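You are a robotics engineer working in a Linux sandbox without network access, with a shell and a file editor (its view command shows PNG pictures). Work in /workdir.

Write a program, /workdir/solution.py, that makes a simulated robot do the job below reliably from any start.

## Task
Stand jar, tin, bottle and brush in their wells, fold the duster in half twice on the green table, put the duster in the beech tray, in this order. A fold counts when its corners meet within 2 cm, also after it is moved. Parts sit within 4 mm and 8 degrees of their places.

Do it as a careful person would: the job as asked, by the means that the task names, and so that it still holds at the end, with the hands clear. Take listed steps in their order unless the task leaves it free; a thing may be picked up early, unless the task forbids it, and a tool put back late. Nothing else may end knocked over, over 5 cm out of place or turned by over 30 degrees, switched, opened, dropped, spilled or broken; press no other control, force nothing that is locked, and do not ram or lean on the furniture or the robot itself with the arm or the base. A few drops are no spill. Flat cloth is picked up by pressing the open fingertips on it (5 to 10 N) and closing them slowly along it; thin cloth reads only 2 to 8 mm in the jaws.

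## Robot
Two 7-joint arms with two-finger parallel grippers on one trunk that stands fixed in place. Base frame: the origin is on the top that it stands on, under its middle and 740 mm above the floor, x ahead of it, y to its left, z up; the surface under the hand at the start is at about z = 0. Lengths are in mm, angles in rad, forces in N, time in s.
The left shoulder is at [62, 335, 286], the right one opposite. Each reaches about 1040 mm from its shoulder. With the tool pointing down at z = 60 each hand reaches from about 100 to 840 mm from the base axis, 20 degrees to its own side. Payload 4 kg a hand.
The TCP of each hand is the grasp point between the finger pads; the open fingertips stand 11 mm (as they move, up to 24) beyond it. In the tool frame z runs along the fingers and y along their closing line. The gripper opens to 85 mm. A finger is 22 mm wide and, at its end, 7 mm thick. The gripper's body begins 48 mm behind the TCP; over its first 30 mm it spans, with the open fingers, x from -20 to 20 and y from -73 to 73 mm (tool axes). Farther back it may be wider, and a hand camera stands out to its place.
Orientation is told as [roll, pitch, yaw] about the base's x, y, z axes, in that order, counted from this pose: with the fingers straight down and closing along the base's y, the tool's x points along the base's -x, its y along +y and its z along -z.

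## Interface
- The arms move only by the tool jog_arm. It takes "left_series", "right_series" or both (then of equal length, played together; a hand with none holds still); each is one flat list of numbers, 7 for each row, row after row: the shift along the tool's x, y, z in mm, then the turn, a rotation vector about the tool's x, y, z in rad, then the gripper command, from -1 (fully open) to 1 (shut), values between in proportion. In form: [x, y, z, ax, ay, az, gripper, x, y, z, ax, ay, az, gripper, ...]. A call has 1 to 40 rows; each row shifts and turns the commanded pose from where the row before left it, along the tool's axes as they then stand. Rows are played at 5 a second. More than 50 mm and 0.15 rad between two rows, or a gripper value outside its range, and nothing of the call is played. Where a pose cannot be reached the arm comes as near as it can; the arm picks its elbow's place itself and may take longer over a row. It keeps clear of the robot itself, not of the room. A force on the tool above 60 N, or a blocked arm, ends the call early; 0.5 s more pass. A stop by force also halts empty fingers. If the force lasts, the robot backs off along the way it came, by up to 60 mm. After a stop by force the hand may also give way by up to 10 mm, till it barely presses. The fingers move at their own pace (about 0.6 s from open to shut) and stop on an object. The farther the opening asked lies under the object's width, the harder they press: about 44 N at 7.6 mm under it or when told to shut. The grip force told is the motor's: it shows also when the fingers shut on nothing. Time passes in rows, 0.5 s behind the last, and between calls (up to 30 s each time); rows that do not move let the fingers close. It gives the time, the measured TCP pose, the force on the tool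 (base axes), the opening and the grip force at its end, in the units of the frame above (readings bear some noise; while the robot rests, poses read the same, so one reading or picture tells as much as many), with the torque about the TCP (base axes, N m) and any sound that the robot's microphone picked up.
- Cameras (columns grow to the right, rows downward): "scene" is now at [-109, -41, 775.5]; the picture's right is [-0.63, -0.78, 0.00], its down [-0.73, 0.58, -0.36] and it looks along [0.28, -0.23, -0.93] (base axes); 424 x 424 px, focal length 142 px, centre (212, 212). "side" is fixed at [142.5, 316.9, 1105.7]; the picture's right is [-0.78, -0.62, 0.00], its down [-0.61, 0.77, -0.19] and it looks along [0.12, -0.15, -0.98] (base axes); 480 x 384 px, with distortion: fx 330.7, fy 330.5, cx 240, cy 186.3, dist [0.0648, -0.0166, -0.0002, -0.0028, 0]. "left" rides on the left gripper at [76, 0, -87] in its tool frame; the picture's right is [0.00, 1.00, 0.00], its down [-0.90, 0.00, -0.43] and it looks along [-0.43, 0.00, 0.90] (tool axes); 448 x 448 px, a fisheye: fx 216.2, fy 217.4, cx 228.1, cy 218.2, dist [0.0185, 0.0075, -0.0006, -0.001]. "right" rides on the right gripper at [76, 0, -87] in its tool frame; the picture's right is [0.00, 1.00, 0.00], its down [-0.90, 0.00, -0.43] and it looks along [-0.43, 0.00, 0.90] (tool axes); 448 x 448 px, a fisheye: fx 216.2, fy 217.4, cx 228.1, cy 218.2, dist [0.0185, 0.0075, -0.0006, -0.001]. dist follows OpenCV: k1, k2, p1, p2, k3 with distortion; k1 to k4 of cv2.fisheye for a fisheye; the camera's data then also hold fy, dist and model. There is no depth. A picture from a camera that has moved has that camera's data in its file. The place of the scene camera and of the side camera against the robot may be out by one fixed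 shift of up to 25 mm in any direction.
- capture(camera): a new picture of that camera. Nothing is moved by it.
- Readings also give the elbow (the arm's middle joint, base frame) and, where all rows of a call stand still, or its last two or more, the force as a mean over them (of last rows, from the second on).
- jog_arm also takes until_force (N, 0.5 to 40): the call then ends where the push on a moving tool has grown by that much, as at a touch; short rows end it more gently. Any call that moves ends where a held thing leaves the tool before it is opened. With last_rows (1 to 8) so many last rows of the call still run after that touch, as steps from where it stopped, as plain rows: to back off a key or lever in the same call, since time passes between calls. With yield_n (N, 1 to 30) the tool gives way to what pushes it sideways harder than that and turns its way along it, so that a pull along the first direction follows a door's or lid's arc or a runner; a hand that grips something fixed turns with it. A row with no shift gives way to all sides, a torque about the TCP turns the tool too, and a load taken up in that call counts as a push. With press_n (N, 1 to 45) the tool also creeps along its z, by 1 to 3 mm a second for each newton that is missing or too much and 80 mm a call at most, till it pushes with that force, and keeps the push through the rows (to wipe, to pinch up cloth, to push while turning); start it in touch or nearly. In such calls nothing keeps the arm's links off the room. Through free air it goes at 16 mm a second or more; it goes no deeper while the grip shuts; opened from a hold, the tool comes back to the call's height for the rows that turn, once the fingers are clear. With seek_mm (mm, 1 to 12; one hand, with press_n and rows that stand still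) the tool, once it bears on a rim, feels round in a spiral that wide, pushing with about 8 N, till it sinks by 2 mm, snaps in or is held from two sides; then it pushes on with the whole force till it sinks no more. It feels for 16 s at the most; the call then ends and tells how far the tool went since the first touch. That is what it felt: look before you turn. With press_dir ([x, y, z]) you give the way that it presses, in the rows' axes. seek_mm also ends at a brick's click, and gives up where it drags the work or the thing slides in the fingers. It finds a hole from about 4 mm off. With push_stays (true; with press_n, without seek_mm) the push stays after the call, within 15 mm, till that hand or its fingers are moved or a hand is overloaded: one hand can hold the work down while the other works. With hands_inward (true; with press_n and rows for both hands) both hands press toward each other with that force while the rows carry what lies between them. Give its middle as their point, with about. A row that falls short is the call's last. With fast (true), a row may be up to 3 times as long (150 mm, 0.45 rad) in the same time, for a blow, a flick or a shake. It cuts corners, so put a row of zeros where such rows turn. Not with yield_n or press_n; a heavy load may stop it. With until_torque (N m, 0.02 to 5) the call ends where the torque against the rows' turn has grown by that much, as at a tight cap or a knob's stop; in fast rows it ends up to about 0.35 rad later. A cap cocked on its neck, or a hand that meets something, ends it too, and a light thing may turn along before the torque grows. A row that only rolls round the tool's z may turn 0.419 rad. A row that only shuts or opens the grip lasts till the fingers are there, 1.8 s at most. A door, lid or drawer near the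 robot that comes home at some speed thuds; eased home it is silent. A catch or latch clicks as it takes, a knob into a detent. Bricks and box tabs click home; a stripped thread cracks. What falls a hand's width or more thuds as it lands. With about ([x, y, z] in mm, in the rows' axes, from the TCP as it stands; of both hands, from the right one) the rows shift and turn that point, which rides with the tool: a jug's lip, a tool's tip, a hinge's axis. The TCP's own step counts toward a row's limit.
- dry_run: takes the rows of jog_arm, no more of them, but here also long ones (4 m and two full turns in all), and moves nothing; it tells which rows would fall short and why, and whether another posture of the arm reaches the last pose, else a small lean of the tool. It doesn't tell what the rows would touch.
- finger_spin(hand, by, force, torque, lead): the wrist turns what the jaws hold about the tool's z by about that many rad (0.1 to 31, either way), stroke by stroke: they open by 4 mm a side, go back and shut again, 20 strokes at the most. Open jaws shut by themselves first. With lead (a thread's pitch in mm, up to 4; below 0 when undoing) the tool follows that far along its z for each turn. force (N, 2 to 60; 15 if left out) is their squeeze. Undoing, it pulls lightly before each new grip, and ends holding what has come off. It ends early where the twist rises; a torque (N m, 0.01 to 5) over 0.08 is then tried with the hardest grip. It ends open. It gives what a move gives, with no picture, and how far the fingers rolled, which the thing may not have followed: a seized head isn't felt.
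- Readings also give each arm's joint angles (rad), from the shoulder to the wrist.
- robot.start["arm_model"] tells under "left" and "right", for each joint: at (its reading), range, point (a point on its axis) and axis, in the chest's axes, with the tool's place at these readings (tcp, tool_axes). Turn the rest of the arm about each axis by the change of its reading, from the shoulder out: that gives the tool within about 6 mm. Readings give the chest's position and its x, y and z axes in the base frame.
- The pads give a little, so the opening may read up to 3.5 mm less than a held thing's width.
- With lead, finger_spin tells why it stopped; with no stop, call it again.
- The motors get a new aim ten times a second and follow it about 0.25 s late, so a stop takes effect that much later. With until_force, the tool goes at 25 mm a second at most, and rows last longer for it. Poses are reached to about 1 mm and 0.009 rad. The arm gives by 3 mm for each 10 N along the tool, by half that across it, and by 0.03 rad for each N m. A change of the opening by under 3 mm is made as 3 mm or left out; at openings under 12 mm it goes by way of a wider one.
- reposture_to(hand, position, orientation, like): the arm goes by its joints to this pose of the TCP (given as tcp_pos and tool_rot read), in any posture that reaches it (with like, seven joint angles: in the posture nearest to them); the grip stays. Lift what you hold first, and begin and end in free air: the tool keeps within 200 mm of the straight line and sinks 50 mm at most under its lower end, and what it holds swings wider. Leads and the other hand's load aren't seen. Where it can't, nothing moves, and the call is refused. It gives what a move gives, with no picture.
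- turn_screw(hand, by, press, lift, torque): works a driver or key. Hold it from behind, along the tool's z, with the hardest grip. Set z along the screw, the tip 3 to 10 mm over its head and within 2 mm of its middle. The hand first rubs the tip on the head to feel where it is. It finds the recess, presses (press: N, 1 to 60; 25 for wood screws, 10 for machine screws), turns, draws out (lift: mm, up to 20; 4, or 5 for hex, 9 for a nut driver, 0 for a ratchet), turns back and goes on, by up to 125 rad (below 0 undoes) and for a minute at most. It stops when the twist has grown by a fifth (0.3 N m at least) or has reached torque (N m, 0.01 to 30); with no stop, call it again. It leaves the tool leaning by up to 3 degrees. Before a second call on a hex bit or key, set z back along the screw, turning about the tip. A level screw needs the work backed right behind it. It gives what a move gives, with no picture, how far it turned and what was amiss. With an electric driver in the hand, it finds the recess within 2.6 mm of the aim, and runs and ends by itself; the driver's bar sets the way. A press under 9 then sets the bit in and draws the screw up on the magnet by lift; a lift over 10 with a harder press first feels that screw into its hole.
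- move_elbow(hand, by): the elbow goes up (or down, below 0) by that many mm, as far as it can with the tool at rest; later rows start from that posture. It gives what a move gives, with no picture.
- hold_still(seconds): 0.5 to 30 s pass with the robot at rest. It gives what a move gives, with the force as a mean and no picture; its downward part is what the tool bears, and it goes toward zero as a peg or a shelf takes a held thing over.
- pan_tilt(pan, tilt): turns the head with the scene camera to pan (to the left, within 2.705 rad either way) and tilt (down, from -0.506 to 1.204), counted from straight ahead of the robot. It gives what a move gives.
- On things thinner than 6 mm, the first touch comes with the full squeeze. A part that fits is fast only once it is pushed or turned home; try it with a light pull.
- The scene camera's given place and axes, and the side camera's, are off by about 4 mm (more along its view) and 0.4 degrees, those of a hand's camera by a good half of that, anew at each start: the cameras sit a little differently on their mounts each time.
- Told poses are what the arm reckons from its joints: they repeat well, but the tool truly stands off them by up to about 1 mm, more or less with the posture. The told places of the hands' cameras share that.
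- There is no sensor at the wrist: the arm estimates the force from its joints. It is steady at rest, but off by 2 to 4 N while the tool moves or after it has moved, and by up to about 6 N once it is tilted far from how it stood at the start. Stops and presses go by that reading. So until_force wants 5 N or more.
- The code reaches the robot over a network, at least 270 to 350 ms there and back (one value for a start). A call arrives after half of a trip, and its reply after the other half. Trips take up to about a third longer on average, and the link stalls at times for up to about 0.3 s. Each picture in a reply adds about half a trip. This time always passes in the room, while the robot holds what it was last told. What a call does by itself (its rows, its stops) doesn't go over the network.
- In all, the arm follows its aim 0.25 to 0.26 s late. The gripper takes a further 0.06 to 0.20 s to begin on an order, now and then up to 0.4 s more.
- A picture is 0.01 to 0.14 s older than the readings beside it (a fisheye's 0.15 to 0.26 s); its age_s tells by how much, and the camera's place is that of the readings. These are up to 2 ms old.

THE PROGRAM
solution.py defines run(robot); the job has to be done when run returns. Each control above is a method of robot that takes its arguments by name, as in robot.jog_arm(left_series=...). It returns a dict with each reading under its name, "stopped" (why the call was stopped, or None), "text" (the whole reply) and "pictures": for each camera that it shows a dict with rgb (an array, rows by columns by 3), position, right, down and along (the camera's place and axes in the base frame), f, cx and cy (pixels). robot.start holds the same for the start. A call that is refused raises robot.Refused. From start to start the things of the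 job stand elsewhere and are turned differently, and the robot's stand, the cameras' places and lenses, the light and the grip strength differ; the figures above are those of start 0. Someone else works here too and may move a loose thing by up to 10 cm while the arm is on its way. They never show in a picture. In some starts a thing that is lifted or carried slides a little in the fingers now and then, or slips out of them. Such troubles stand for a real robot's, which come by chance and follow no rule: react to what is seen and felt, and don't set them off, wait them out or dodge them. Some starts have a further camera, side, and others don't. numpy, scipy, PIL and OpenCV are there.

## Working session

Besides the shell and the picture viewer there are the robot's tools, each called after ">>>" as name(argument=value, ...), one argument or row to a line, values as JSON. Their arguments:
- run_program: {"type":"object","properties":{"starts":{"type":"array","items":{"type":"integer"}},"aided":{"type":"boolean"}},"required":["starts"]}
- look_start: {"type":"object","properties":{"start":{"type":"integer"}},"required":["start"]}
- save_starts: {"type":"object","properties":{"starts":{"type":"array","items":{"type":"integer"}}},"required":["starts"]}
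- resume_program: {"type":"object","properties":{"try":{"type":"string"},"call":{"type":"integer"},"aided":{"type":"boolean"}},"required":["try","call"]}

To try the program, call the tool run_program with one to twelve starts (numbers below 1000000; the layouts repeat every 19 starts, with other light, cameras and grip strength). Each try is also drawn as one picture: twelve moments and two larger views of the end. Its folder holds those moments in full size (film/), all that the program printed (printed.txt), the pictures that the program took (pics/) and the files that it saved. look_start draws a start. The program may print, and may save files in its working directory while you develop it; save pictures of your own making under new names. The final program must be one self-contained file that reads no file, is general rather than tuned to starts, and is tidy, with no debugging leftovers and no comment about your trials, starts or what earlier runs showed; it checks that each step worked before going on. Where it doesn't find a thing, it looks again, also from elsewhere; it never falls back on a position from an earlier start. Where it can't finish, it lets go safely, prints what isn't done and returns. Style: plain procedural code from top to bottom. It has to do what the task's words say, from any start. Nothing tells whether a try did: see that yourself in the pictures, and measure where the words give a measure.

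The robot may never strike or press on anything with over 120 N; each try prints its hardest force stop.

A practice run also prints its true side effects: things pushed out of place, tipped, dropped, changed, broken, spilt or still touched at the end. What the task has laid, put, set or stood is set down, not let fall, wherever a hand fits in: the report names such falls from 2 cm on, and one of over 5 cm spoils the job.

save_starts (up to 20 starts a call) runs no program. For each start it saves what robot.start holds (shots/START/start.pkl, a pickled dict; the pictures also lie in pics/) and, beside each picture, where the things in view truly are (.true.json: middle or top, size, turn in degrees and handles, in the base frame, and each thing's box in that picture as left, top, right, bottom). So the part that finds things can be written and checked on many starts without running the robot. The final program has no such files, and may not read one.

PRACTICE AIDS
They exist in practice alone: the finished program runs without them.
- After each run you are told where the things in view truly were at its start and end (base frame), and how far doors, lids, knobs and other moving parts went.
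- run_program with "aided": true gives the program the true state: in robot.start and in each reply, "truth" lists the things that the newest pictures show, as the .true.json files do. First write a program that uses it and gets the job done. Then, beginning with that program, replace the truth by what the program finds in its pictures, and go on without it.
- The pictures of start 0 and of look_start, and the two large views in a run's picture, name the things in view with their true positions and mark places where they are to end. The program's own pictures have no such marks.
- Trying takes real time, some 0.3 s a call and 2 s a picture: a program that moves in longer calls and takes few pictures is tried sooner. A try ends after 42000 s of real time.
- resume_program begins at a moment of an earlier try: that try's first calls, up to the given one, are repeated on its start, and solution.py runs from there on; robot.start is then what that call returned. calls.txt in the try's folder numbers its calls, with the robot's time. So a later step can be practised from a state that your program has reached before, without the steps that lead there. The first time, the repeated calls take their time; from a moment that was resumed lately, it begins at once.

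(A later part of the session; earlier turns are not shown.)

```bash
cd /workdir; cat dev/x52.py; echo ------; cat dev/x51.py; echo ------; cat dev/x40.py; echo -----; cat dev/harness.py
```

```text
import os
def variant():
    for f in sorted(os.listdir('/workdir/dev/q')):
        try: os.rename('/workdir/dev/q/'+f,'/workdir/dev/taken_'+f)
        except OSError: continue
        v=eval(open('/workdir/dev/taken_'+f).read()); os.remove('/workdir/dev/taken_'+f); print('! variant',v); return v
    return {}
def held(tag,hand,way):
    capture('scene'); C=true_corners()
    if C is None: return
    C=C-tips_of(pose_of(hand)); a=across(way)
    print('!',tag,' '.join(f'({c@way:.0f},{c@a:.0f},{c[2]:.0f})' for c in C),max(gaps()),opening_of(hand))
def diag(tag,out):
    C=true_corners(); m=C.mean(0)*[1,1,0]; a=across(out)
    print('!',tag,' '.join(f'({(c-m)@out:.0f},{(c-m)@a:.0f},z{c[2]:.0f})' for c in C),max(gaps()))
def crop(v,m,half,tag):
    P=grid(m,half,half/149.6,6); im=bgr8(sample(v['rgb'],project(v,P))[::-1,::-1]); cv2.putText(im,tag,(2,12),0,.45,(0,255,255))
    arm.setdefault('crops',[]).append(cv2.resize(im,(300,300))); save_crops(5)
CURVES=dict(rim=[(-190,152),(-100,135),(-50,110),(0,75),(35,45),(56,14)],
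            inside=[(-85,175),(-80,150),(-65,128),(-40,108),(0,75),(35,42),(56,14)],
            long=[(-330,152),(-300,125),(-240,95),(-150,85),(-60,75),(0,58),(35,38),(56,14)])
def edge_stow(s,q,n,V):
    side=max(q['ways'],key=lambda w:abs(w@across(n))); tray,angle=scene['solids']['tray'][0][:2]
    mid=s['box'][0]+side*V.get('along',0.); edge=mid+n*extent(s,mid,n)
    inner=V.get('inner',30.); W=inner+V.get('gap',10.); press=V.get('press',3.); share=V.get('share',1.)
    base=edge-n*inner; st=np.array(CURVES[V.get('curve','rim')],float); st[:,1]+=(30-inner)*np.linspace(1,0,len(st)); st[-1,0]+=30-inner; opts=[]
    for hand,spin,way in itertools.product(HANDS,(-np.pi/2,np.pi/2),heading(angle+np.arange(4)*np.pi/2)):
        f=angle_of(n)+spin; take=tip_pose(base+n*W/2,tool_axes(f)); take=pinching(hand,base+n*W/2,f)
        tips=at_height(tray+way*st[:,:1],st[:,1]); L=way*np.linspace(0,V.get('lead',.2),len(tips))[:,None]
        path=holding(hand,tips,angle_of(way)+spin,L)
        opts.append((solo_cost(hand,take)+2*norm(lean_of(take[1]))**2+np.max(strain(hand,path))+.03*np.max(wrap(facing_of(path[1])-angle_of(tips-SHOULDER[hand]))**2)+2*norm(lean_of(path[1][-1])-L[-1])**2
                     +min(tight(-box_distance(tips[0],scene["table"]),0,80),2)+tight(feet_gap(tips).min(),30,100),hand,f,path,way,lean_of(take[1])))
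    c,hand,f,path,way,L0=min(opts,key=lambda o:o[0]); diag(f'quarter {c:.1f} {hand} lean {norm(L0):.2f} {way.round(1)}',-q['closed'])
    def pose(o,h):
        t=min(math.asin(min(V.get('drop',6.)/(o+7),1)),V.get('tmax',.2)); mid=base+n*(o/2*share+W/2*(1-share)); A=tool_axes(f,L0+n*t)
        return tip_pose(at_height(mid,h+(o/2+7)*math.sin(t)+11*abs(A[2,0])),A,o)
    approach({hand:pose(W,90)},W); move(hand,pose(W,25)); jog({hand:[pose(W,-press)]*3},pressing=True); F=[arm['readings'][hand+'_contact_force'][2]]
    os_=[*np.arange(W,0,-V.get('pace',5.)),0.,0.,0.]
    jog({hand:[pose(o,-press) for o in os_]},{hand:os_},pressing=True); F+=[opening_of(hand)]
    jog({hand:[pose(0.,h) for h in (3,8,25)]}); held(f'gathered {F}',hand,n); shot('gathered',hand,base-n*30,110,5)
    start=tips_of(pose_of(hand)); top=V.get('top',230.)
    up=np.array(V.get('peel',[(-8,60),(-35,105),(-80,140),(-110,165),(-110,top)]),float)
    carry({hand:holding(hand,at_height(start+n*up[:,:1],up[:,1]),f)},20.); held('hang',hand,n)
    if V.get('see',1):
        o=OTHER[hand]; note(arm['robot'].pan_tilt(pan=float(angle_of(start-n*110-[-100,0,0])),tilt=1.1)) if False else None
        shot('hang',hand,tips_of(pose_of(hand))-UP*60,110,5); shot('hang','scene',tips_of(pose_of(hand))-UP*60,130,5)
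    above=holding(hand,at_height(tips_of(path)[0],top),facing_of(path[1][0]))
    travel(hand,above,lowest=min(above[0][2],pose_of(hand)[0][2]),step=V.get('speed',30.)); held('there',hand,way)
    k=len(st)-3; carry({hand:(path[0][:k],path[1][:k])},20.); held('mid',hand,way)
    carry({hand:(path[0][k:],path[1][k:])},20.); held('laid',hand,way)
    expect_duster(tray); let_go([hand],V.get('release',30.),way*V.get('ahead',.3))
    s=look_at_duster(240.,6.); out=unit(at_height(true_corners().mean(0)-s['box'][0])); diag(f'end A{s["area"]:.2f}',out); crop(s['view'],tray,130,'end')
def run(robot):
    V=variant()
    try:
        run_,k,call=V.get('state',('129_start59',24,154))
        spy=resume(robot,run_,k); spy.quiet=True
        way=np.array(json.loads(open(f'/workdir/runs/{run_}/stow.jsonl').readline())['way'])
        look_at_tray(); s=look_at_duster(240.,6.); q=quarter_of(s); n=-min(q['ways'],key=lambda w:w@way)
        if V.get('other'): n=-max(q['ways'],key=lambda w:w@way)
        edge_stow(s,q,n,V)
    except Trouble as t: print('TROUBLE',t)
------
_psf0=plan_second_fold
import random
RNG=random.Random()
class Redo(BaseException): pass
def rel_c(way,origin):
    C=true_corners()
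    return None if C is None else np.c_[(C-origin)@way,(C-origin)@across(way),C[:,2]].round().astype(int).tolist()
def g3(C): C=np.array(C); return round(max(norm(a-b) for a in C for b in C))
def lying_cost(points, stays=True):
    tall = np.min([box_distance(points, box) for name,(box,_) in scene["solids"].items() if name not in ("duster","board")], 0)
    uneven = (0.5 * tight(-box_distance(points, scene["table"]), -15, 35)
              + 0.6 * np.minimum(tight(box_distance(points, scene["solids"]["board"][0]), -10, 20), 1.5))
    costs = tight(tall, 0, 35) + tight(feet_gap(points), -5, 30) + np.where(stays, uneven, np.minimum(uneven / 3, 0.4))
    return costs.max(-1) + costs.mean(-1)
def state(tag,D,s,out):
    q=quarter_of(s); C=true_corners(); m=at_height(C.mean(0))
    E=dict(tag=tag,v=arm['robot'].k,area=round(s['area'],3),C=rel_c(out,m),out=out.tolist(),q=plain(q),t=arm['readings']['time_s'],call=arm['robot'].n); D['states'].append(E)
    reach=s['outline']@out; tip=s['outline'][reach>reach.max()-6].mean(0)
    try:
        look_at(tip-out*20+UP*(5+ground(tip)),135); E['close']=arm['robot'].k
        look_at(tip-out*10+UP*(5+ground(tip)),150,slant=.75,side=angle_of(out)); E['front']=arm['robot'].k
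    except Trouble: pass
    OUT.append(f'{tag}{g3(E["C"])}'); return g3(E['C'])
def square(s,out,bites=(20,16,12)):
    reach,aside=s['outline']@out,s['outline']@across(out)
    for bite in bites:
        tip=aside[reach>reach.max()-bite]
        point=out*(reach.max()-bite+11)+across(out)*(tip.min()+tip.max())/2; W=min(np.ptp(tip)+10,84.); opts=[]
        for hand,spin in itertools.product(HANDS,(0,np.pi)):
            P=pinching(hand,point,angle_of(out)+spin); P=tip_pose(at_height(point,ground(s['box'][0])),P[1])
            gap=things_gap(in_base(over(P,-2,W),hand_hull(W)),('duster','board'))
            opts.append((strain(hand,P)+tight(room_gap(hand,P),10,50)+3*norm(lean_of(P[1]))**2+9*(gap<1),hand,P))
        c,hand,P=min(opts,key=lambda o:o[0])
        if c<2: break
    else: return None
    approach({hand:over(P,90,W)},W); move(hand,over(P,35,W)); 
    if not jog({hand:[over(P,-4,W)]},pressing=True,until_force=20) and pose_of(hand)[0][2]>over(P,8,W)[0][2]:
        move(hand,over(P,100,W)); return dict(W=round(W),bite=bite,hit=True)
    os_=[*np.arange(W,8,-4.),8,8,8]
    jog({hand:[over(P,-4,o) for o in os_]},{hand:os_},pressing=True)
    jog({hand:[over(P,h,W) for h in (2,4,4,12,40,100)]},{hand:[W]*6})
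    return dict(W=round(W),bite=bite,lean=round(float(norm(lean_of(P[1]))),2))
def hem_edge(half):
    view=look_at(half['hem']+UP*2,150); inward=half['inward']; s=np.arange(-15,45,.5)
    P=at_height(half['hem']+inward*s[:,None]+across(inward)*np.linspace(-22,22,23)[:,None,None],2.)
    px=project(view,P); blue=sample(view['blue'],px).mean(0); red=sample(view['rgb'],px)[...,0].mean(0)
    edge=s[0]+.5*np.sum(1-blue[s<8]/np.median(blue[(s>6)&(s<14)]))
    w=np.maximum(red-(red[s>10].max()+np.median(red[s>10]))/2,0)*(s>10); stripe=w@s/w.sum()
    return edge,stripe
def plan_second_fold(half):
    V=dict(c=RNG.choice((1.5,4.,6.5)),tilt=RNG.choice((.4,.55)),W=RNG.choice((38.,48.)))
    C=true_corners(); v=arm['robot'].k; edge,stripe=hem_edge(half)
    SECOND_FOLD.update(opening=V['W'],tilt=V['tilt'])
    hem=half['hem']+half['inward']*(edge+V['c']+11*math.cos(V['tilt']))
    plan=_psf(dict(half,hem=hem-half['inward']*17.5,fold=half['fold']-half['inward']*3))
    arm['fold2']=dict(V=V,v=v,edge=edge,ledge=stripe-edge-24,C=rel_c(half['inward'],half['hem']),half=plain(half),cost=float(plan['cost']),drag=plan.get('drag'),call=arm['robot'].n,L=LEDGE,G=[])
    arm['half']=half
    return plan
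def gathered(hand):
    capture('scene'); F=arm['fold2']; half=arm['half']; C=rel_c(half['inward'],half['hem'])
    F['G'].append(dict(C=C,open=[opening_of(hand),opening_of(OTHER[hand])],tilt=float(-lean_of(pose_of(hand)[1])@half['inward'])))
    if C is None: return 99
    H=np.array(F['C']); d=np.abs(H[:,1])-np.abs(np.array(C)[:,1])
    lower=[min((i for i in range(4) if np.sign(H[i,1])==sg),key=lambda i:H[i,2]) for sg in (-1,1)]
    F['G'][-1].update(lower=int(d[lower].sum()),upper=int(d.sum()-d[lower].sum())); return d[lower].sum()
def catch_both_layers(plan):
    hand,width=plan['first'],plan['opening']; pose=plan['take'][hand]; inward=arm['half']['inward']
    capture(hand); arm['fold2']['vg']=arm['robot'].k
    for bite in (-3.,4.):
        if gathered(hand)>12: return
        move(hand,over(pose,4,0.0)); jog({hand:[over(pose,h,width) for h in (4,4,4,12)]},{hand:[width]*4})
        gather({hand:shifted(pose,inward*bite)},width,plan['depth'])
    gathered(hand)
def stage2(sight):
    global TOW_HEIGHT,TOW_LENGTH
    m=quarter_of(sight); D=dict(f=arm.get('fold2'),states=[],way=arm['plan']['way'].tolist())
    try:
        if m is None: OUT.append('x'+str(max(gaps()))); D['C']=true_corners().tolist(); D['v']=arm['robot'].k; return
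        out=-m['closed']; g=state('q',D,sight,out)
        if g>45: return
        for n in range(2):
            if g<19: break
            V=square(sight,out)
            if V is None: break
            sight=look_at_duster(240.,6.); g=state('s',D,sight,out); D['states'][-1]['V']=V
        if g<26:
            TOW_HEIGHT,TOW_LENGTH=RNG.choice(((85.,145.),(60.,165.))); STOWING[:,1]=(85,72,52,34,16) if TOW_HEIGHT>70 else (60,56,45,32,16); STOWING[-1,0]=96
            look_at_tray(); stow(sight,m); p=arm['plan']; D['tow']=dict(h=TOW_HEIGHT,cost=float(p['cost']),lifted=arm['lifted'],n=len(p['path'][0]))
            out=-p['way']; D['tray']=plain(dict(m=scene['solids']['tray'][0][0],way=p['way']))
            sight=look_at_duster(240.,6.); g=state('t',D,sight,out)
            for n in range(2):
                if g<18 or g>50: break
                V=square(sight,out)
                if V is None: OUT.append('noroom'); break
                sight=look_at_duster(240.,6.); g=state('u',D,sight,out); D['states'][-1]['V']=V
    finally: open('stow.jsonl','a').write(json.dumps(D,default=float)+'\n')
_psf=globals().pop('_psf0')
def fold_and_stow():
    global LEDGE
    folds,tries=0,dict(flat=0,area=0.)
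    while True:
        try:
            sight=look_at_duster(*[(400.,2.),(320.,4.)][folds]); half=half_of(sight) if folds else None
            record(folds,sight,half)
            if half and sorted(gaps())[1]<25:
                map_tows(); plan=plan_second_fold(half); folds,tries=0,dict(flat=0,area=0.)
                if plan['cost']>12: continue
                try: lift_and_lay(plan)
                except Trouble:
                    open('stow.jsonl','a').write(json.dumps(dict(f=arm['fold2'],states=[],lifted=arm.get('lifted')),default=float)+'\n'); OUT.append('miss'); raise
                sight=look_at_duster(240.,6.); stage2(sight)
            elif folds: folds,tries=0,dict(flat=0,area=0.)
            else:
                LEDGE=RNG.choice((8.,13.))
                if open_duster(sight,tries): folds=1; open('ledge.jsonl','a').write(json.dumps([arm['robot'].k,LEDGE])+'\n')
        except Trouble as trouble:
            print(f'Looking again: {trouble}.'); release_duster()
CAP=950
def run(robot):
    spy=Spy(robot); spy.quiet=True
    try:
        if robot.start['time_s']>5:
            spy=resume(robot,'096_start15',RESUME_K); spy.quiet=True
        else:
            begin(spy); survey()
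            for h in HANDS: calibrate(h)
        fold_and_stow()
    except Trouble as t: print('TROUBLE',t)
    except Enough: OUT.append('cap')
    except Exception: print('TROUBLE',traceback.format_exc()[-600:])
    print('!',' '.join(OUT))
------
def run(robot):
    spy=Spy(robot); spy.quiet=True
    try:
        begin(spy); stand_in_wells(); OUT.append(f'I{arm["readings"]["time_s"]:.0f}')
        for h in HANDS: calibrate(h)
        clock('items'); fold_and_stow()
    except Trouble as t: print('TROUBLE',t)
    except Enough: OUT.append('cap')
    except Exception: print('TROUBLE',traceback.format_exc()[-600:])
    print('!',' '.join(OUT))
-----


# ================= development harness
import time, pickle, traceback
class Spy:
    def __init__(s,robot):
        s.r=robot; s.start=robot.start; s.Refused=robot.Refused; s.n=0; s.truth=robot.start.get('truth'); s.k=0; s.quiet=False; s.t0=time.time()
    def __getattr__(s,name):
        f=getattr(s.r,name)
        def g(**k):
            r=f(**k); s.n+=1
            if r.get('truth'): s.truth=r['truth']
            odd=[l for l in r['text'].split('\n') if not l.startswith(('left_','right_','chest','head','time','left joints','right joints','truth'))and l.strip() and 'as much as was asked' not in l and 'sank and bears' not in l]
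            if name=='capture':
                s.k+=1
                if not s.quiet: print(f'   [{s.n}] picture v{s.k:03d} {k["camera"]}')
                pickle.dump(dict(picture=r['pictures'][k['camera']],camera=k['camera'],truth=r.get('truth'),readings={a:b for a,b in arm['readings'].items() if a not in('pictures','truth')},
                                 scene={a:b for a,b in scene.items() if 'views' not in a}),open(f'v{s.k:03d}.pkl','wb'))
            elif odd and name!='dry_run': print(f'   [{s.n}] {name} t={r.get("time_s")}',[o[:200] for o in odd])
            return r
        return g
def truth(name):
    T=arm['robot'].truth; T=T['things'] if isinstance(T,dict) else T
    for t in T:
        if name in t['name'] and 'centre' in t: return t
def show(h):
    r=arm['readings']; print('   ',h,r[h+'_tcp_pos'],r[h+'_tool_rot'],'F',r[h+'_contact_force'],'open',r[h+'_opening'],'ff',r[h+'_finger_force'],r[h+'_joint angles'],'elbow off',round(float(norm(elbow_and_wrist(h,pose_of(h))[0]-r[h+'_elbow']))))
def clock(tag=''): print(f'   == {tag} call {arm["robot"].n} sim {arm["readings"]["time_s"]} wall {time.time()-arm["robot"].t0:.0f}')

import builtins
_log=open('log.txt','w')
def print(*a,**k):
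    """everything goes to log.txt; only marked lines to the console"""
    builtins.print(*a,file=_log,flush=True)
    if a and isinstance(a[0],str) and a[0].startswith(('TROUBLE','Not ','!')): builtins.print(*a)
def resume(robot,run,k):
    """take up the scene of an earlier run's k-th picture"""
    spy=Spy(robot); arm['robot']=spy; note(robot.start)
    scene.update(pickle.load(open(f'/workdir/runs/{run}/v{k:03d}.pkl','rb'))['scene'])
    for h in HANDS: arm[h,'opening'],arm[h,'load'],arm[h,'missed']=opening_of(h),NO_LOAD,[]
    return spy
def true_corners():
    t=truth('duster') if arm['robot'].truth else None
    return None if t is None else np.array(t['own_corners'])
def report(sight):
    C=true_corners(); k=arm['robot'].k
    print(f'sight v{k:03d} t={arm["readings"]["time_s"]:.0f} area {sight["area"]:.2f} whole {sight["whole"]}',[(round(c[0],2),c[1][:2].round().tolist()) for c in sight['crosses']])
    if C is not None: print('   true',C.round().tolist(),truth('duster')['lies_open'],'gaps',[round(float(norm(C[i]-C[j]))) for i in range(4) for j in range(i)])
    cv2.imwrite(f's{k:03d}.png',draw_sight(sight,C))
def draw_sight(sight,C=None):
    P=sight['points']; im=sample(sight['view']['rgb'],project(sight['view'],P)).clip(0,255).astype(np.uint8)[::-1,::-1,::-1].copy()
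    px=lambda p:tuple(int(round(v)) for v in ((P[-1,-1]-p)[1::-1]/2))
    for p in sight['outline'][::3]: im[px(p)[::-1]]=(0,255,255)
    for k,t in enumerate(sight['traces'][:3]):
        if len(t)>20: cv2.polylines(im,[np.array([px(p) for p in t])],False,((0,160,0),(0,140,255),(0,0,0))[k],1); cv2.putText(im,str(4*len(t)-4),px(t[len(t)//2]),0,.35,(0,255,255))
    for s,p,arms in sight['crosses']:
        for a in arms: cv2.line(im,px(p),px(p+a*16),(0,0,255),1)
        cv2.putText(im,f'{s:.1f}',px(p-arms.sum(0)*25),0,.35,(255,255,255))
    for q in (C if C is not None else []): cv2.circle(im,px(q),2,(255,0,255),-1)
    return im
# end of shared
def closeup(point,name,hands=HANDS,slant=0.0,side=None,dist=140,half=45):
    v=look_at(point,dist,list(hands),slant=slant,side=side); c=project(v,point); r=half*v['f']/norm(point-v['position'])
    g=np.stack(np.meshgrid(np.linspace(-r,r,300),np.linspace(-r,r,300)),-1)+c
    im=bgr8(sample(v['rgb'],g))
    C=true_corners()
    for q in (C if C is not None else []): cv2.circle(im,tuple(int(x) for x in (project(v,q)-c+r)/r*150),2,(255,0,255),-1)
    cv2.putText(im,name,(2,12),0,.45,(255,255,255)); arm.setdefault('crops',[]).append(im); save_crops(); return v
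def bgr8(im): return np.clip(im,0,255).astype(np.uint8)[...,::-1].copy()
def save_crops(n=5):
    ims=list(arm['crops'])
    while len(ims)%n: ims.append(ims[0]*0)
    cv2.imwrite('/workdir/out/crops.png' if False else 'crops.png',np.vstack([np.hstack(ims[k:k+n]) for k in range(0,len(ims),n)]))

import json
def gaps():
    C=true_corners(); return [] if C is None else [round(float(norm(C[i]-C[j]))) for i in range(4) for j in range(i)]
def shot(tag,cam,point,half=170,n=5):
    v=capture(cam); c=project(v,point); r=half*v['f']/norm(point-v['position'])
    g=np.stack(np.meshgrid(np.linspace(-r,r,300),np.linspace(-r,r,300)),-1)
    flip=-1 if v['axes'][2,1]>0 else 1
    im=bgr8(sample(v['rgb'],flip*g+c))
    cv2.putText(im,tag,(2,12),0,.45,(0,255,255)); arm.setdefault('crops',[]).append(im); save_crops(n)
def rel(tag,way,look=True):
    if look: capture('scene')
    C=true_corners(); m=C.mean(0); a=across(way)
    print('!',tag,' '.join(f'({(c-m)@way:.0f},{(c-m)@a:.0f},z{c[2]:.0f})' for c in C),[opening_of(h) for h in HANDS])
def plain(x):
    if isinstance(x,dict): return {k:plain(v) for k,v in x.items() if k not in('paths','take','path','lines')}
    return np.round(x,3).tolist() if isinstance(x,(np.ndarray,np.floating)) else x
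OUT=[]; CAP=1300
class Enough(BaseException): pass
def record(stage,sight,m,smoothed=False):
    if stage==0 and arm['readings']['time_s']>CAP: raise Enough
    C=true_corners(); p=arm.get('plan') or {}
    d=dict(stage=stage,v=arm['robot'].k,call=arm['robot'].n,t=arm['readings']['time_s'],area=sight['area'],smoothed=smoothed,C=None if C is None else C.tolist(),m=plain(m),plan=plain(p),lifted=arm.get('lifted'),shut=arm.get('shut'),tray=bool(ground(sight['box'][0])==TRAY_FLOOR))
    if 'paths' in p: d['leans']=[lean_of(p['paths'][h][1][-1]).round(2).tolist() for h in HANDS]; d['swing']=float(wrap(angle_of(p['lines'][-1])-angle_of(p['lines'][0]))); d['takeleans']=[lean_of(p['take'][h][1]).round(2).tolist() for h in HANDS]
    open('rec.jsonl','a').write(json.dumps(d,default=float)+'\n')
    g=gaps()
    if g and stage!=0: OUT.append(f'F{d["t"]:.0f}' if stage=='flat' else ('x' if m is None else 'h' if 'fold' in m else 't' if d['tray'] else 'q')+str(sorted(g)[1] if stage==1 else max(g)))
def held(tag,hand,way):
    if arm['robot'].truth:
        capture('scene'); C=true_corners()
        if C is not None:
            C=C-tips_of(pose_of(hand)); a=across(way)
            print(tag,' '.join(f'({c@way:.0f},{c@a:.0f},{c[2]:.0f})' for c in C),opening_of(hand))
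```

```bash
cd /workdir; cat src/g_duster_sight.py; cat src/i_tow.py
```

```text
# ---------------------------------------------------------------- seeing the duster

# The duster is a square with a white stripe along each edge; near each corner two stripes cross.
DUSTER, HEM = 312.0, 24.0
CROSSES_APART = DUSTER - 2 * HEM
STRIPE_ANGLES = np.radians(np.arange(0, 180, 5))


def slid(image, offset):
    """The image of a 2 mm grid, read at this offset from each of its points."""
    matrix = np.float32([[1, 0, offset[1] / 2], [0, 1, offset[0] / 2]])
    return cv2.warpAffine(image, matrix, image.shape[::-1], flags=cv2.INTER_LINEAR | cv2.WARP_INVERSE_MAP)


def read_at(sight, image, points):
    """The values of one of the sight's images at these points."""
    return sample(image, (np.asarray(points) - sight["points"][0, 0])[..., 1::-1] / 2)


def stripes_of(rgb, blue):
    """For each direction, how surely each point lies on a white stripe with blue cloth beside it."""
    red = np.log(rgb[..., 0] + 6)
    warmth = red - np.log(rgb[..., 2] + 6)
    maps = []
    for way in heading(STRIPE_ANGLES):
        lines = [sum(slid(image, way * s) for s in (-4, 0, 4)) / 3 for image in (red, warmth, blue)]
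        reds, warmths, blues = ([slid(line, across(way) * s) for s in (-10, 10)] for line in lines)
        maps.append(np.clip((lines[0] - np.maximum(*reds)) / 0.3, 0, 1) * np.maximum(*blues)
                    * np.clip((lines[1] - np.minimum(*warmths) - 0.1) / 0.2, 0, 1) * above(-lines[1], -0.25, 0.05))
    return np.array(maps, np.float32)


def follow_stripe(sight, ridges, point, angle):
    """Points along the stripe from this point on, in this direction, 4 mm apart."""
    turns, asides = (a.ravel() for a in np.meshgrid(np.radians([0, -5, 5, -10, 10, -15, 15]), [0, -1, 1]))
    points, last_seen = [point], 0
    while len(points) - last_seen < 6 and len(points) < 85:
        ways = heading(angle + turns)
        steps = points[-1] + 4 * ways + across(ways) * asides[:, None]
        row, column = np.clip((steps - sight["points"][0, 0])[:, :2].T / 2, 0, len(sight["points"]) - 1)
        layer = np.round((angle + turns) / STRIPE_ANGLES[1]) % len(STRIPE_ANGLES)
        scores = ndimage.map_coordinates(ridges, [layer, row, column], order=1)
        best = np.argmax(scores - 0.25 * np.abs(turns) - 0.01 * np.abs(asides)) if scores.max() > 0.33 else 0
        points.append(steps[best])
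        angle += turns[best] / 2
        if scores[best] > 0.33:
            last_seen = len(points) - 1
    return points[:last_seen + 1]


def straight_part(trace):
    """The longest part of a trace that keeps to one direction."""
    ways = unit(trace[4:] - trace[:-4])
    for count in range(min(len(ways), int(DUSTER / 4) - 2), 0, -1):
        for first in range(len(ways) - count + 1):
            part = trace[first:first + count + 4]
            if (ways[first:first + count] @ unit(part[-1] - part[0])).min() > 0.85:
                return part
    return trace


def traces_of(sight):
    """The visible pieces of stripe, longest first, each as a row of points 4 mm apart."""
    ridges = np.array([cv2.GaussianBlur(layer, (0, 0), 1.3) for layer in sight["stripes"]])
    strength = ridges.max(0) * ndimage.binary_dilation(sight["mask"], iterations=3)
    unused, traces = np.ones_like(strength), []
    for _ in range(30):
        index = np.unravel_index(np.argmax(strength * unused), strength.shape)
        if strength[index] * unused[index] < 0.55:
            break
        angle = np.angle(np.sum(ridges[(slice(None), *index)] ** 2 * np.exp(2j * STRIPE_ANGLES))) / 2
        point = at_height(sight["points"][index])
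        trace = follow_stripe(sight, ridges, point, angle + np.pi)[::-1] + follow_stripe(sight, ridges, point, angle)[1:]
        trace = straight_part(np.array(trace))
        if len(trace) > 10 and read_at(sight, unused, trace).mean() > 0.4 and read_at(sight, strength, trace).mean() > 0.55:
            traces.append(trace)
        for near in (point, *trace):
            cv2.circle(unused, tuple(int(v) for v in np.round((near - sight["points"][0, 0])[1::-1] / 2)), 4, 0, -1)
    return sorted(traces, key=len, reverse=True)


def crosses_of(sight):
    """The corners that lie open, best first: (score, the cross's place, the two directions of its long arms)."""
    stripes, count = sight["stripes"], len(STRIPE_ANGLES)
    arms = []
    for index, way in enumerate(heading(np.r_[STRIPE_ANGLES, STRIPE_ANGLES + np.pi])):
        exact = stripes[index % count]
        loose = ndimage.maximum_filter(np.max([stripes[(index + turn_by) % count] for turn_by in (-2, 0, 2)], 0), 3)
        long_arm = (slid(loose, way * 30) + slid(loose, way * 44)) / 2
        arms.append((slid(exact, way * -14) + 0.02) * (slid(exact, way * 14) + 0.02) * (0.15 + 0.85 * long_arm)
                    * (1 - 0.8 * slid(exact, way * -36)))
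    scores = np.array([(arms[index] * arms[(index + count // 2) % (2 * count)]) ** 0.25 for index in range(2 * count)])
    best, turns = scores.max(0) * sight["mask"], scores.argmax(0)
    crosses = []
    while best.max() > 0.5 and len(crosses) < 5:
        index = np.unravel_index(np.argmax(best), best.shape)
        distance = norm(sight["points"] - sight["points"][index])
        weights = np.maximum(best - 0.6 * best[index], 0) * (distance < 7)
        way = heading(turns[index] * np.pi / count)
        crosses.append((float(best[index]), at_height(np.tensordot(weights, sight["points"], 2) / weights.sum()),
                        np.array([way, across(way)])))
        best = best * (distance > 18)
    return crosses


def read_duster(view, middle, z=3.0):
    """What a view shows of the duster: its outline, its stripes and its open corners. None if it is not there."""
    points = grid(middle, 320, 2, z)
    pixels = project(view, points)
    seen = sample(view["free"], pixels) > 0.9
    blue = (sample(view["blue"], pixels) * (seen & (box_distance(points, scene["table"]) < 80))).astype(np.float32)
    sight = {"points": points, "view": view, "stripes": stripes_of(sample(view["rgb"], pixels), blue)}
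    disc = cv2.getStructuringElement(cv2.MORPH_ELLIPSE, (9, 9))
    mask = cv2.morphologyEx(cv2.medianBlur((blue > 0.5).astype(np.uint8), 3), cv2.MORPH_CLOSE, disc)
    sight["mask"] = mask = ndimage.binary_fill_holes(largest_part(mask))
    sight["area"] = 4.0 * mask.sum() / DUSTER ** 2
    if sight["area"] < 0.05:
        return None
    sight["whole"] = seen[ndimage.binary_dilation(mask, iterations=3)].all() and not (mask[[0, -1]].any() or mask[:, [0, -1]].any())
    sight["outline"] = at_height(points[mask & ~ndimage.binary_erosion(mask)])
    centre, size, degrees = cv2.minAreaRect(sight["outline"][:, :2].astype(np.float32))
    sight["box"] = at_height(centre), math.radians(degrees), *size
    sight["crosses"], sight["traces"] = crosses_of(sight), traces_of(sight)
    return sight


def look_at_duster(distance=400.0, thickness=3.0):
    """Look straight down on all of the duster."""
    sight = None
    for attempt in range(4):
        middle = scene["solids"]["duster"][0][0]
        view = look_at(middle, distance + 40 * attempt)
        sight = read_duster(view, middle, thickness + ground(middle))
        if sight is None:
            find_duster(sweep_table(), scene["table"][0], 750)
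            continue
        scene["solids"]["duster"] = sight["box"], 60.0
        if sight["whole"] and norm(sight["box"][0] - middle) < distance / 4:
            break
    if sight is None:
        raise Trouble("the duster cannot be made out")
    report(sight)  # DEBUG
    return sight


def extent(sight, start, way, breadth=30.0):
    """How far the duster reaches from a point along a direction."""
    lines = start + across(way) * np.linspace(-breadth / 2, breadth / 2, 7)[:, None, None] + way * np.arange(0.5, 330)[:, None]
    return read_at(sight, sight["mask"].astype(np.float32), lines).sum(-1).mean()


def stripe_at(sight, point, way, reach=20.0):
    """How far along `way` from the point a stripe runs across; NaN if none does."""
    steps = np.arange(-reach, reach + 0.5)
    layers = (round(angle_of(across(way)) / STRIPE_ANGLES[1]) + np.arange(-3, 4)) % len(STRIPE_ANGLES)
    lines = point + across(way) * np.linspace(-10, 10, 5)[:, None, None] + way * steps[:, None]
    values = read_at(sight, sight["stripes"][layers].max(0), lines).mean(0)
    weights = np.maximum(values - 0.5 * values.max(), 0) * (np.abs(steps - steps[np.argmax(values)]) < 8)
    return weights @ steps / weights.sum() if values.max() > 0.35 else np.nan


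def middle_lines(sight):
    """The middle lines that can be told from a straight edge of the spread duster.

    Each is: how far it is in doubt, its points on the two side stripes, and the way from the straight edge to it.
    """
    lines = []
    for (_, a, _), (_, b, _) in itertools.combinations(sight["crosses"], 2):
        if abs(norm(b - a) - CROSSES_APART) > 9:
            continue
        middle, along = (a + b) / 2, unit(b - a)
        inward = across(along) * np.sign(across(along) @ (sight["box"][0] - middle))
        places = middle + along * np.array([-70, 0, 70])[:, None] + inward * np.array([0, CROSSES_APART])[:, None, None]
        near, far = (np.array([stripe_at(sight, place, inward, 30) for place in row]) for row in places)
        far[box_distance(places[1], scene["table"]) > -8] = 0
        points = np.array([a, b]) + inward * (CROSSES_APART / 2 + np.mean(near) / 2 + np.minimum(far[[0, 2], None], 0) / 4)
        if np.isnan(points).any():
            continue
        sides = np.array([stripe_at(sight, point, way) for point, way in zip(points, (-along, along))])
        points = points + np.array([-along, along]) * np.nan_to_num(sides)[:, None]
        hems = np.array([extent(sight, point, way) for point, way in zip(points, (-along, along))])
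        doubts = [np.abs(near).max(), np.abs(far).max() / 2, abs(norm(b - a) - CROSSES_APART), abs(sides.sum()) / 2,
                  np.abs(hems - HEM).max() / 2]
        print("line", near.round(1), far.round(1), round(norm(b - a)), sides.round(1), hems.round(1))  # DEBUG
        if not np.isnan(doubts).any():
            lines.append((max(doubts), points, inward))
    return lines


def half_of(sight):
    """Measure the duster after one fold. None if it does not look like that."""
    middle, angle, length, width = sight["box"]
    if not (0.43 < sight["area"] < 0.6 and 295 < max(length, width) < 345 and 140 < min(length, width) < 195):
        return None
    for inward in heading(angle + np.array([0, np.pi]) + np.pi / 2 * (length > width)):
        points = middle - inward * 54 + across(inward) * np.array([-90, 90])[:, None]
        points = points + inward * np.array([[stripe_at(sight, point, inward, 25)] for point in points])
        if not np.isnan(points).any():
            break
    else:
        return None
    base, along = points.mean(0), unit(points[1] - points[0])
    inward = -across(along)
    depths, hems = (np.array([extent(sight, base + along * s, way) for s in (-105, 0, 105)]) for way in (inward, -inward))
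    ends = np.array([[extent(sight, base + inward * s, way) for way in (-along, along)] for s in (25, 100)])
    sides = np.array([[stripe_at(sight, base + inward * s + way * CROSSES_APART / 2, way) for way in (-along, along)] for s in (25, 100)])
    shifts = (ends[:, 1] - ends[:, 0]) / 2
    half = dict(inward=inward, hem=base + along * shifts[0] - inward * (hems[1] - 1.5),
                fold=base + along * shifts[1] + inward * depths[1], depths=depths, hems=hems, ends=ends, sides=sides)
    half["error"] = max(2 * np.abs(depths - (CROSSES_APART / 2 - 1)).max(), np.abs(ends.sum(1) - DUSTER).max())
    print("half", depths.round(1), hems.round(1), ends.round(1).tolist(), sides.round(1).tolist())  # DEBUG
    return half


def quarter_of(sight):
    """Measure the duster after two folds. None if it does not look like that."""
    middle, angle, length, width = sight["box"]
    if not (0.19 < sight["area"] < 0.35 and 135 < min(length, width) and max(length, width) < 200):
        return None
    for first in heading(angle + np.arange(4) * np.pi / 2):
        ways = np.array([first, across(first)])
        points = middle + ways[:, None] * 54 + ways[::-1, None] * np.array([-40, 20])[:, None]
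        offsets = np.array([[stripe_at(sight, point, way, 25) for point in pair] for pair, way in zip(points, ways)])
        if not np.isnan(offsets).any():
            break
    else:
        return None
    points = points + ways[:, None] * offsets[..., None]
    alongs = unit(points[:, 1] - points[:, 0])
    cross = points[0, 0] + alongs[0] * np.linalg.solve(alongs[:, :2].T, (points[1, 0] - points[0, 0])[:2])[0]
    ways = alongs[::-1]
    depths, hems = (np.array([[extent(sight, cross - side * s, sign * way, 20.0) for s in (0, 50, 100)] for way, side in zip(ways, alongs)])
                    for sign in (-1, 1))
    closed = -unit(ways.sum(0))
    reach = sight["outline"] @ closed
    quarter = dict(ways=ways, cross=cross, closed=closed, corner=sight["outline"][reach > reach.max() - 3].mean(0), depths=depths, hems=hems)
    quarter["error"] = max(2 * np.abs(depths[:, 0] - CROSSES_APART / 2).max(), np.abs(hems[:, 0] - HEM).max())
    print("quarter", depths.round(1).tolist(), hems.round(1).tolist())  # DEBUG
    return quarter


# ---------------------------------------------------------------- towing the folded duster to the tray

# The folded duster is towed by its closed corner. Its four loose corners trail on the table, where they stay together.
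# These are the fingers' opening astride that corner, their height in the tow, and how far behind them the loose corners trail.
STRADDLE, TOW_HEIGHT, TOW_LENGTH = 84.0, 85.0, 145.0
# The way of the fingertips into the tray: along its diagonal from its middle, and their height.
STOWING = np.array([(-150.0, TOW_HEIGHT), (-70.0, 72.0), (0.0, 52.0), (50.0, 34.0), (90.0, 16.0)])
TOW_TURN = np.pi / 12


def tow_key(tails, angles, spins):
    """States of the tow as points: the place of the loose corners, the duster's heading, and the hand's spin against it."""
    return np.concatenate([at_height(tails, 1000 * spins), 150 * heading(angles)], -1)


def trailing_cost(tails, ways):
    """How bad it is for the towed duster to trail here."""
    ahead, aside = np.array([(0, 0), (55, 50), (55, -50), (115, 85), (115, -85), (85, 0), (165, 0)], float).T[..., None]
    points = tails[:, None] + ways[:, None] * ahead + across(ways)[:, None] * aside
    holder, board, tray = (box_distance(points, scene["solids"][name][0]) for name in ("holder", "board", "tray"))
    return np.max(tight(holder, -10, 30) + tight(feet_gap(points), -10, 25) + tight(tray + ahead.T / 4, -5, 25) + 0.1 * (board < 0)
                  + tight(np.abs(aside.T) / 2 - box_distance(points, scene["table"]), 0, 40), -1)


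def stowing_path(hand, way, spin):
    """The poses that draw the duster over the tray's rim and lay it down along the diagonal `way`."""
    tips = at_height(scene["solids"]["tray"][0][0] + way * STOWING[:, :1], STOWING[:, 1])
    return holding(hand, tips, angle_of(way) + spin, way * np.linspace(0, 0.3, len(tips))[:, None])


def map_tows():
    """Find the best way into the tray from each state of the tow."""
    tray, angle = scene["solids"]["tray"][0][:2]
    hand = min(HANDS, key=lambda hand: reach_cost(hand, tray))
    places = grid(tray, 1400, 25).reshape(-1, 3)
    places = places[(box_distance(places, scene["table"]) < 0) & (norm(places - SHOULDER[hand]) < 1000)]
    index, angles, spins = (a.ravel() for a in np.meshgrid(range(len(places)), angle + np.arange(0, 2 * np.pi - 0.1, TOW_TURN), (0, np.pi)))
    tails = places[index]
    tips = at_height(tails + heading(angles) * TOW_LENGTH, TOW_HEIGHT)
    costs = trailing_cost(tails, heading(angles))
    keep = (costs < 4) & (reach_cost(hand, tips) < 2) & (np.abs(wrap(angles + spins - angle_of(tips - SHOULDER[hand]))) < 2.7)
    tails, tips, angles, spins, costs = (a[keep] for a in (tails, tips, angles, spins, costs))
    for part in np.array_split(np.arange(len(tips)), 20):
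        costs[part] += solo_cost(hand, holding(hand, tips[part], angles[part] + spins[part])) ** 2
    tree, goal = cKDTree(tow_key(tails, angles, spins)), len(tails)
    links = []
    for ahead, turn_by in itertools.product((0, 50), (-TOW_TURN, 0, TOW_TURN)):
        misses, nexts = tree.query(tow_key(tails + heading(angles + turn_by / 2) * ahead, angles + turn_by, spins))
        weights = (ahead + 250 * abs(turn_by) + misses) * (0.001 + (costs + costs[nexts]) / 200)
        links += [np.array([weights, nexts, np.arange(goal)])[:, misses < 18]]
    entries, ways = np.full(goal, np.inf), np.zeros((goal, 3))
    for way, spin in itertools.product(heading(angle + np.arange(0.5, 4) * np.pi / 2), (0, np.pi)):
        path = stowing_path(hand, way, spin)
        misses, skews = norm(tips - tips_of(path)[0]), wrap(angles - angle_of(way))
        near = (misses < 40) & (np.abs(skews) < 0.9) & (spins == spin)
        cost = np.max(strain(hand, path) + tight(room_gap(hand, path), 10, 50) + missed_cost(hand, path))
        entries[near], ways[near] = (2 * cost + costs + 3 * skews ** 2 + misses / 100)[near], way
    links += [np.array([entries, np.full(goal, goal), np.arange(goal)])[:, entries < 20]]
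    weights, targets, sources = np.concatenate(links, 1)
    graph = csr_matrix((weights, (targets.astype(int), sources.astype(int))), (goal + 1, goal + 1))
    totals, nexts = dijkstra(graph, indices=goal, return_predecessors=True)
    scene["tows"] = dict(hand=hand, tree=tree, totals=np.minimum(totals, 30), nexts=nexts, tips=tips, angles=angles, ways=ways)


def tow_starts(points, ways):
    """For each spin of the hand astride closed corners that point along `ways`: (cost, spin, poses, first state of the tow)."""
    tows, starts = scene["tows"], []
    for spin in (0, np.pi):
        poses = pinching(tows["hand"], points, angle_of(ways) + spin)
        misses, states = tows["tree"].query(tow_key(points - ways * 185, angle_of(ways), spin))
        cost = (solo_cost(tows["hand"], poses) + footing_cost(poses, STRADDLE) + 2 * norm(lean_of(poses[1])) ** 2
                + tows["totals"][states] + (misses / 40) ** 2)
        starts.append((cost, spin, poses, states))
    return starts


def plan_tow(point, way):
    """Plan to take the folded duster by its closed corner and tow it into the tray."""
    tows = scene["tows"]
    cost, spin, take, state = min(tow_starts(point, way), key=lambda start: start[0])
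    if cost > 20:
        return dict(cost=cost)
    states = [state]
    while tows["nexts"][states[-1]] < len(tows["tips"]):
        states.append(tows["nexts"][states[-1]])
    tips, angles = (ndimage.gaussian_filter1d(a, 0.8, 0, mode="nearest") for a in (tows["tips"][states], np.unwrap(tows["angles"][states])))
    way = tows["ways"][states[-1]]
    paths = holding(tows["hand"], tips, angles + spin), stowing_path(tows["hand"], way, spin)
    return dict(cost=cost, hand=tows["hand"], take=take, way=way, path=tuple(np.concatenate([a[:-1], b]) for a, b in zip(*paths)))
```

>>> save_starts(
  starts=[0],
)

```text
shots/0: start.pkl, pics/000_scene.true.json, pics/000_right.true.json, pics/000_left.true.json, pics/000_side.true.json
```

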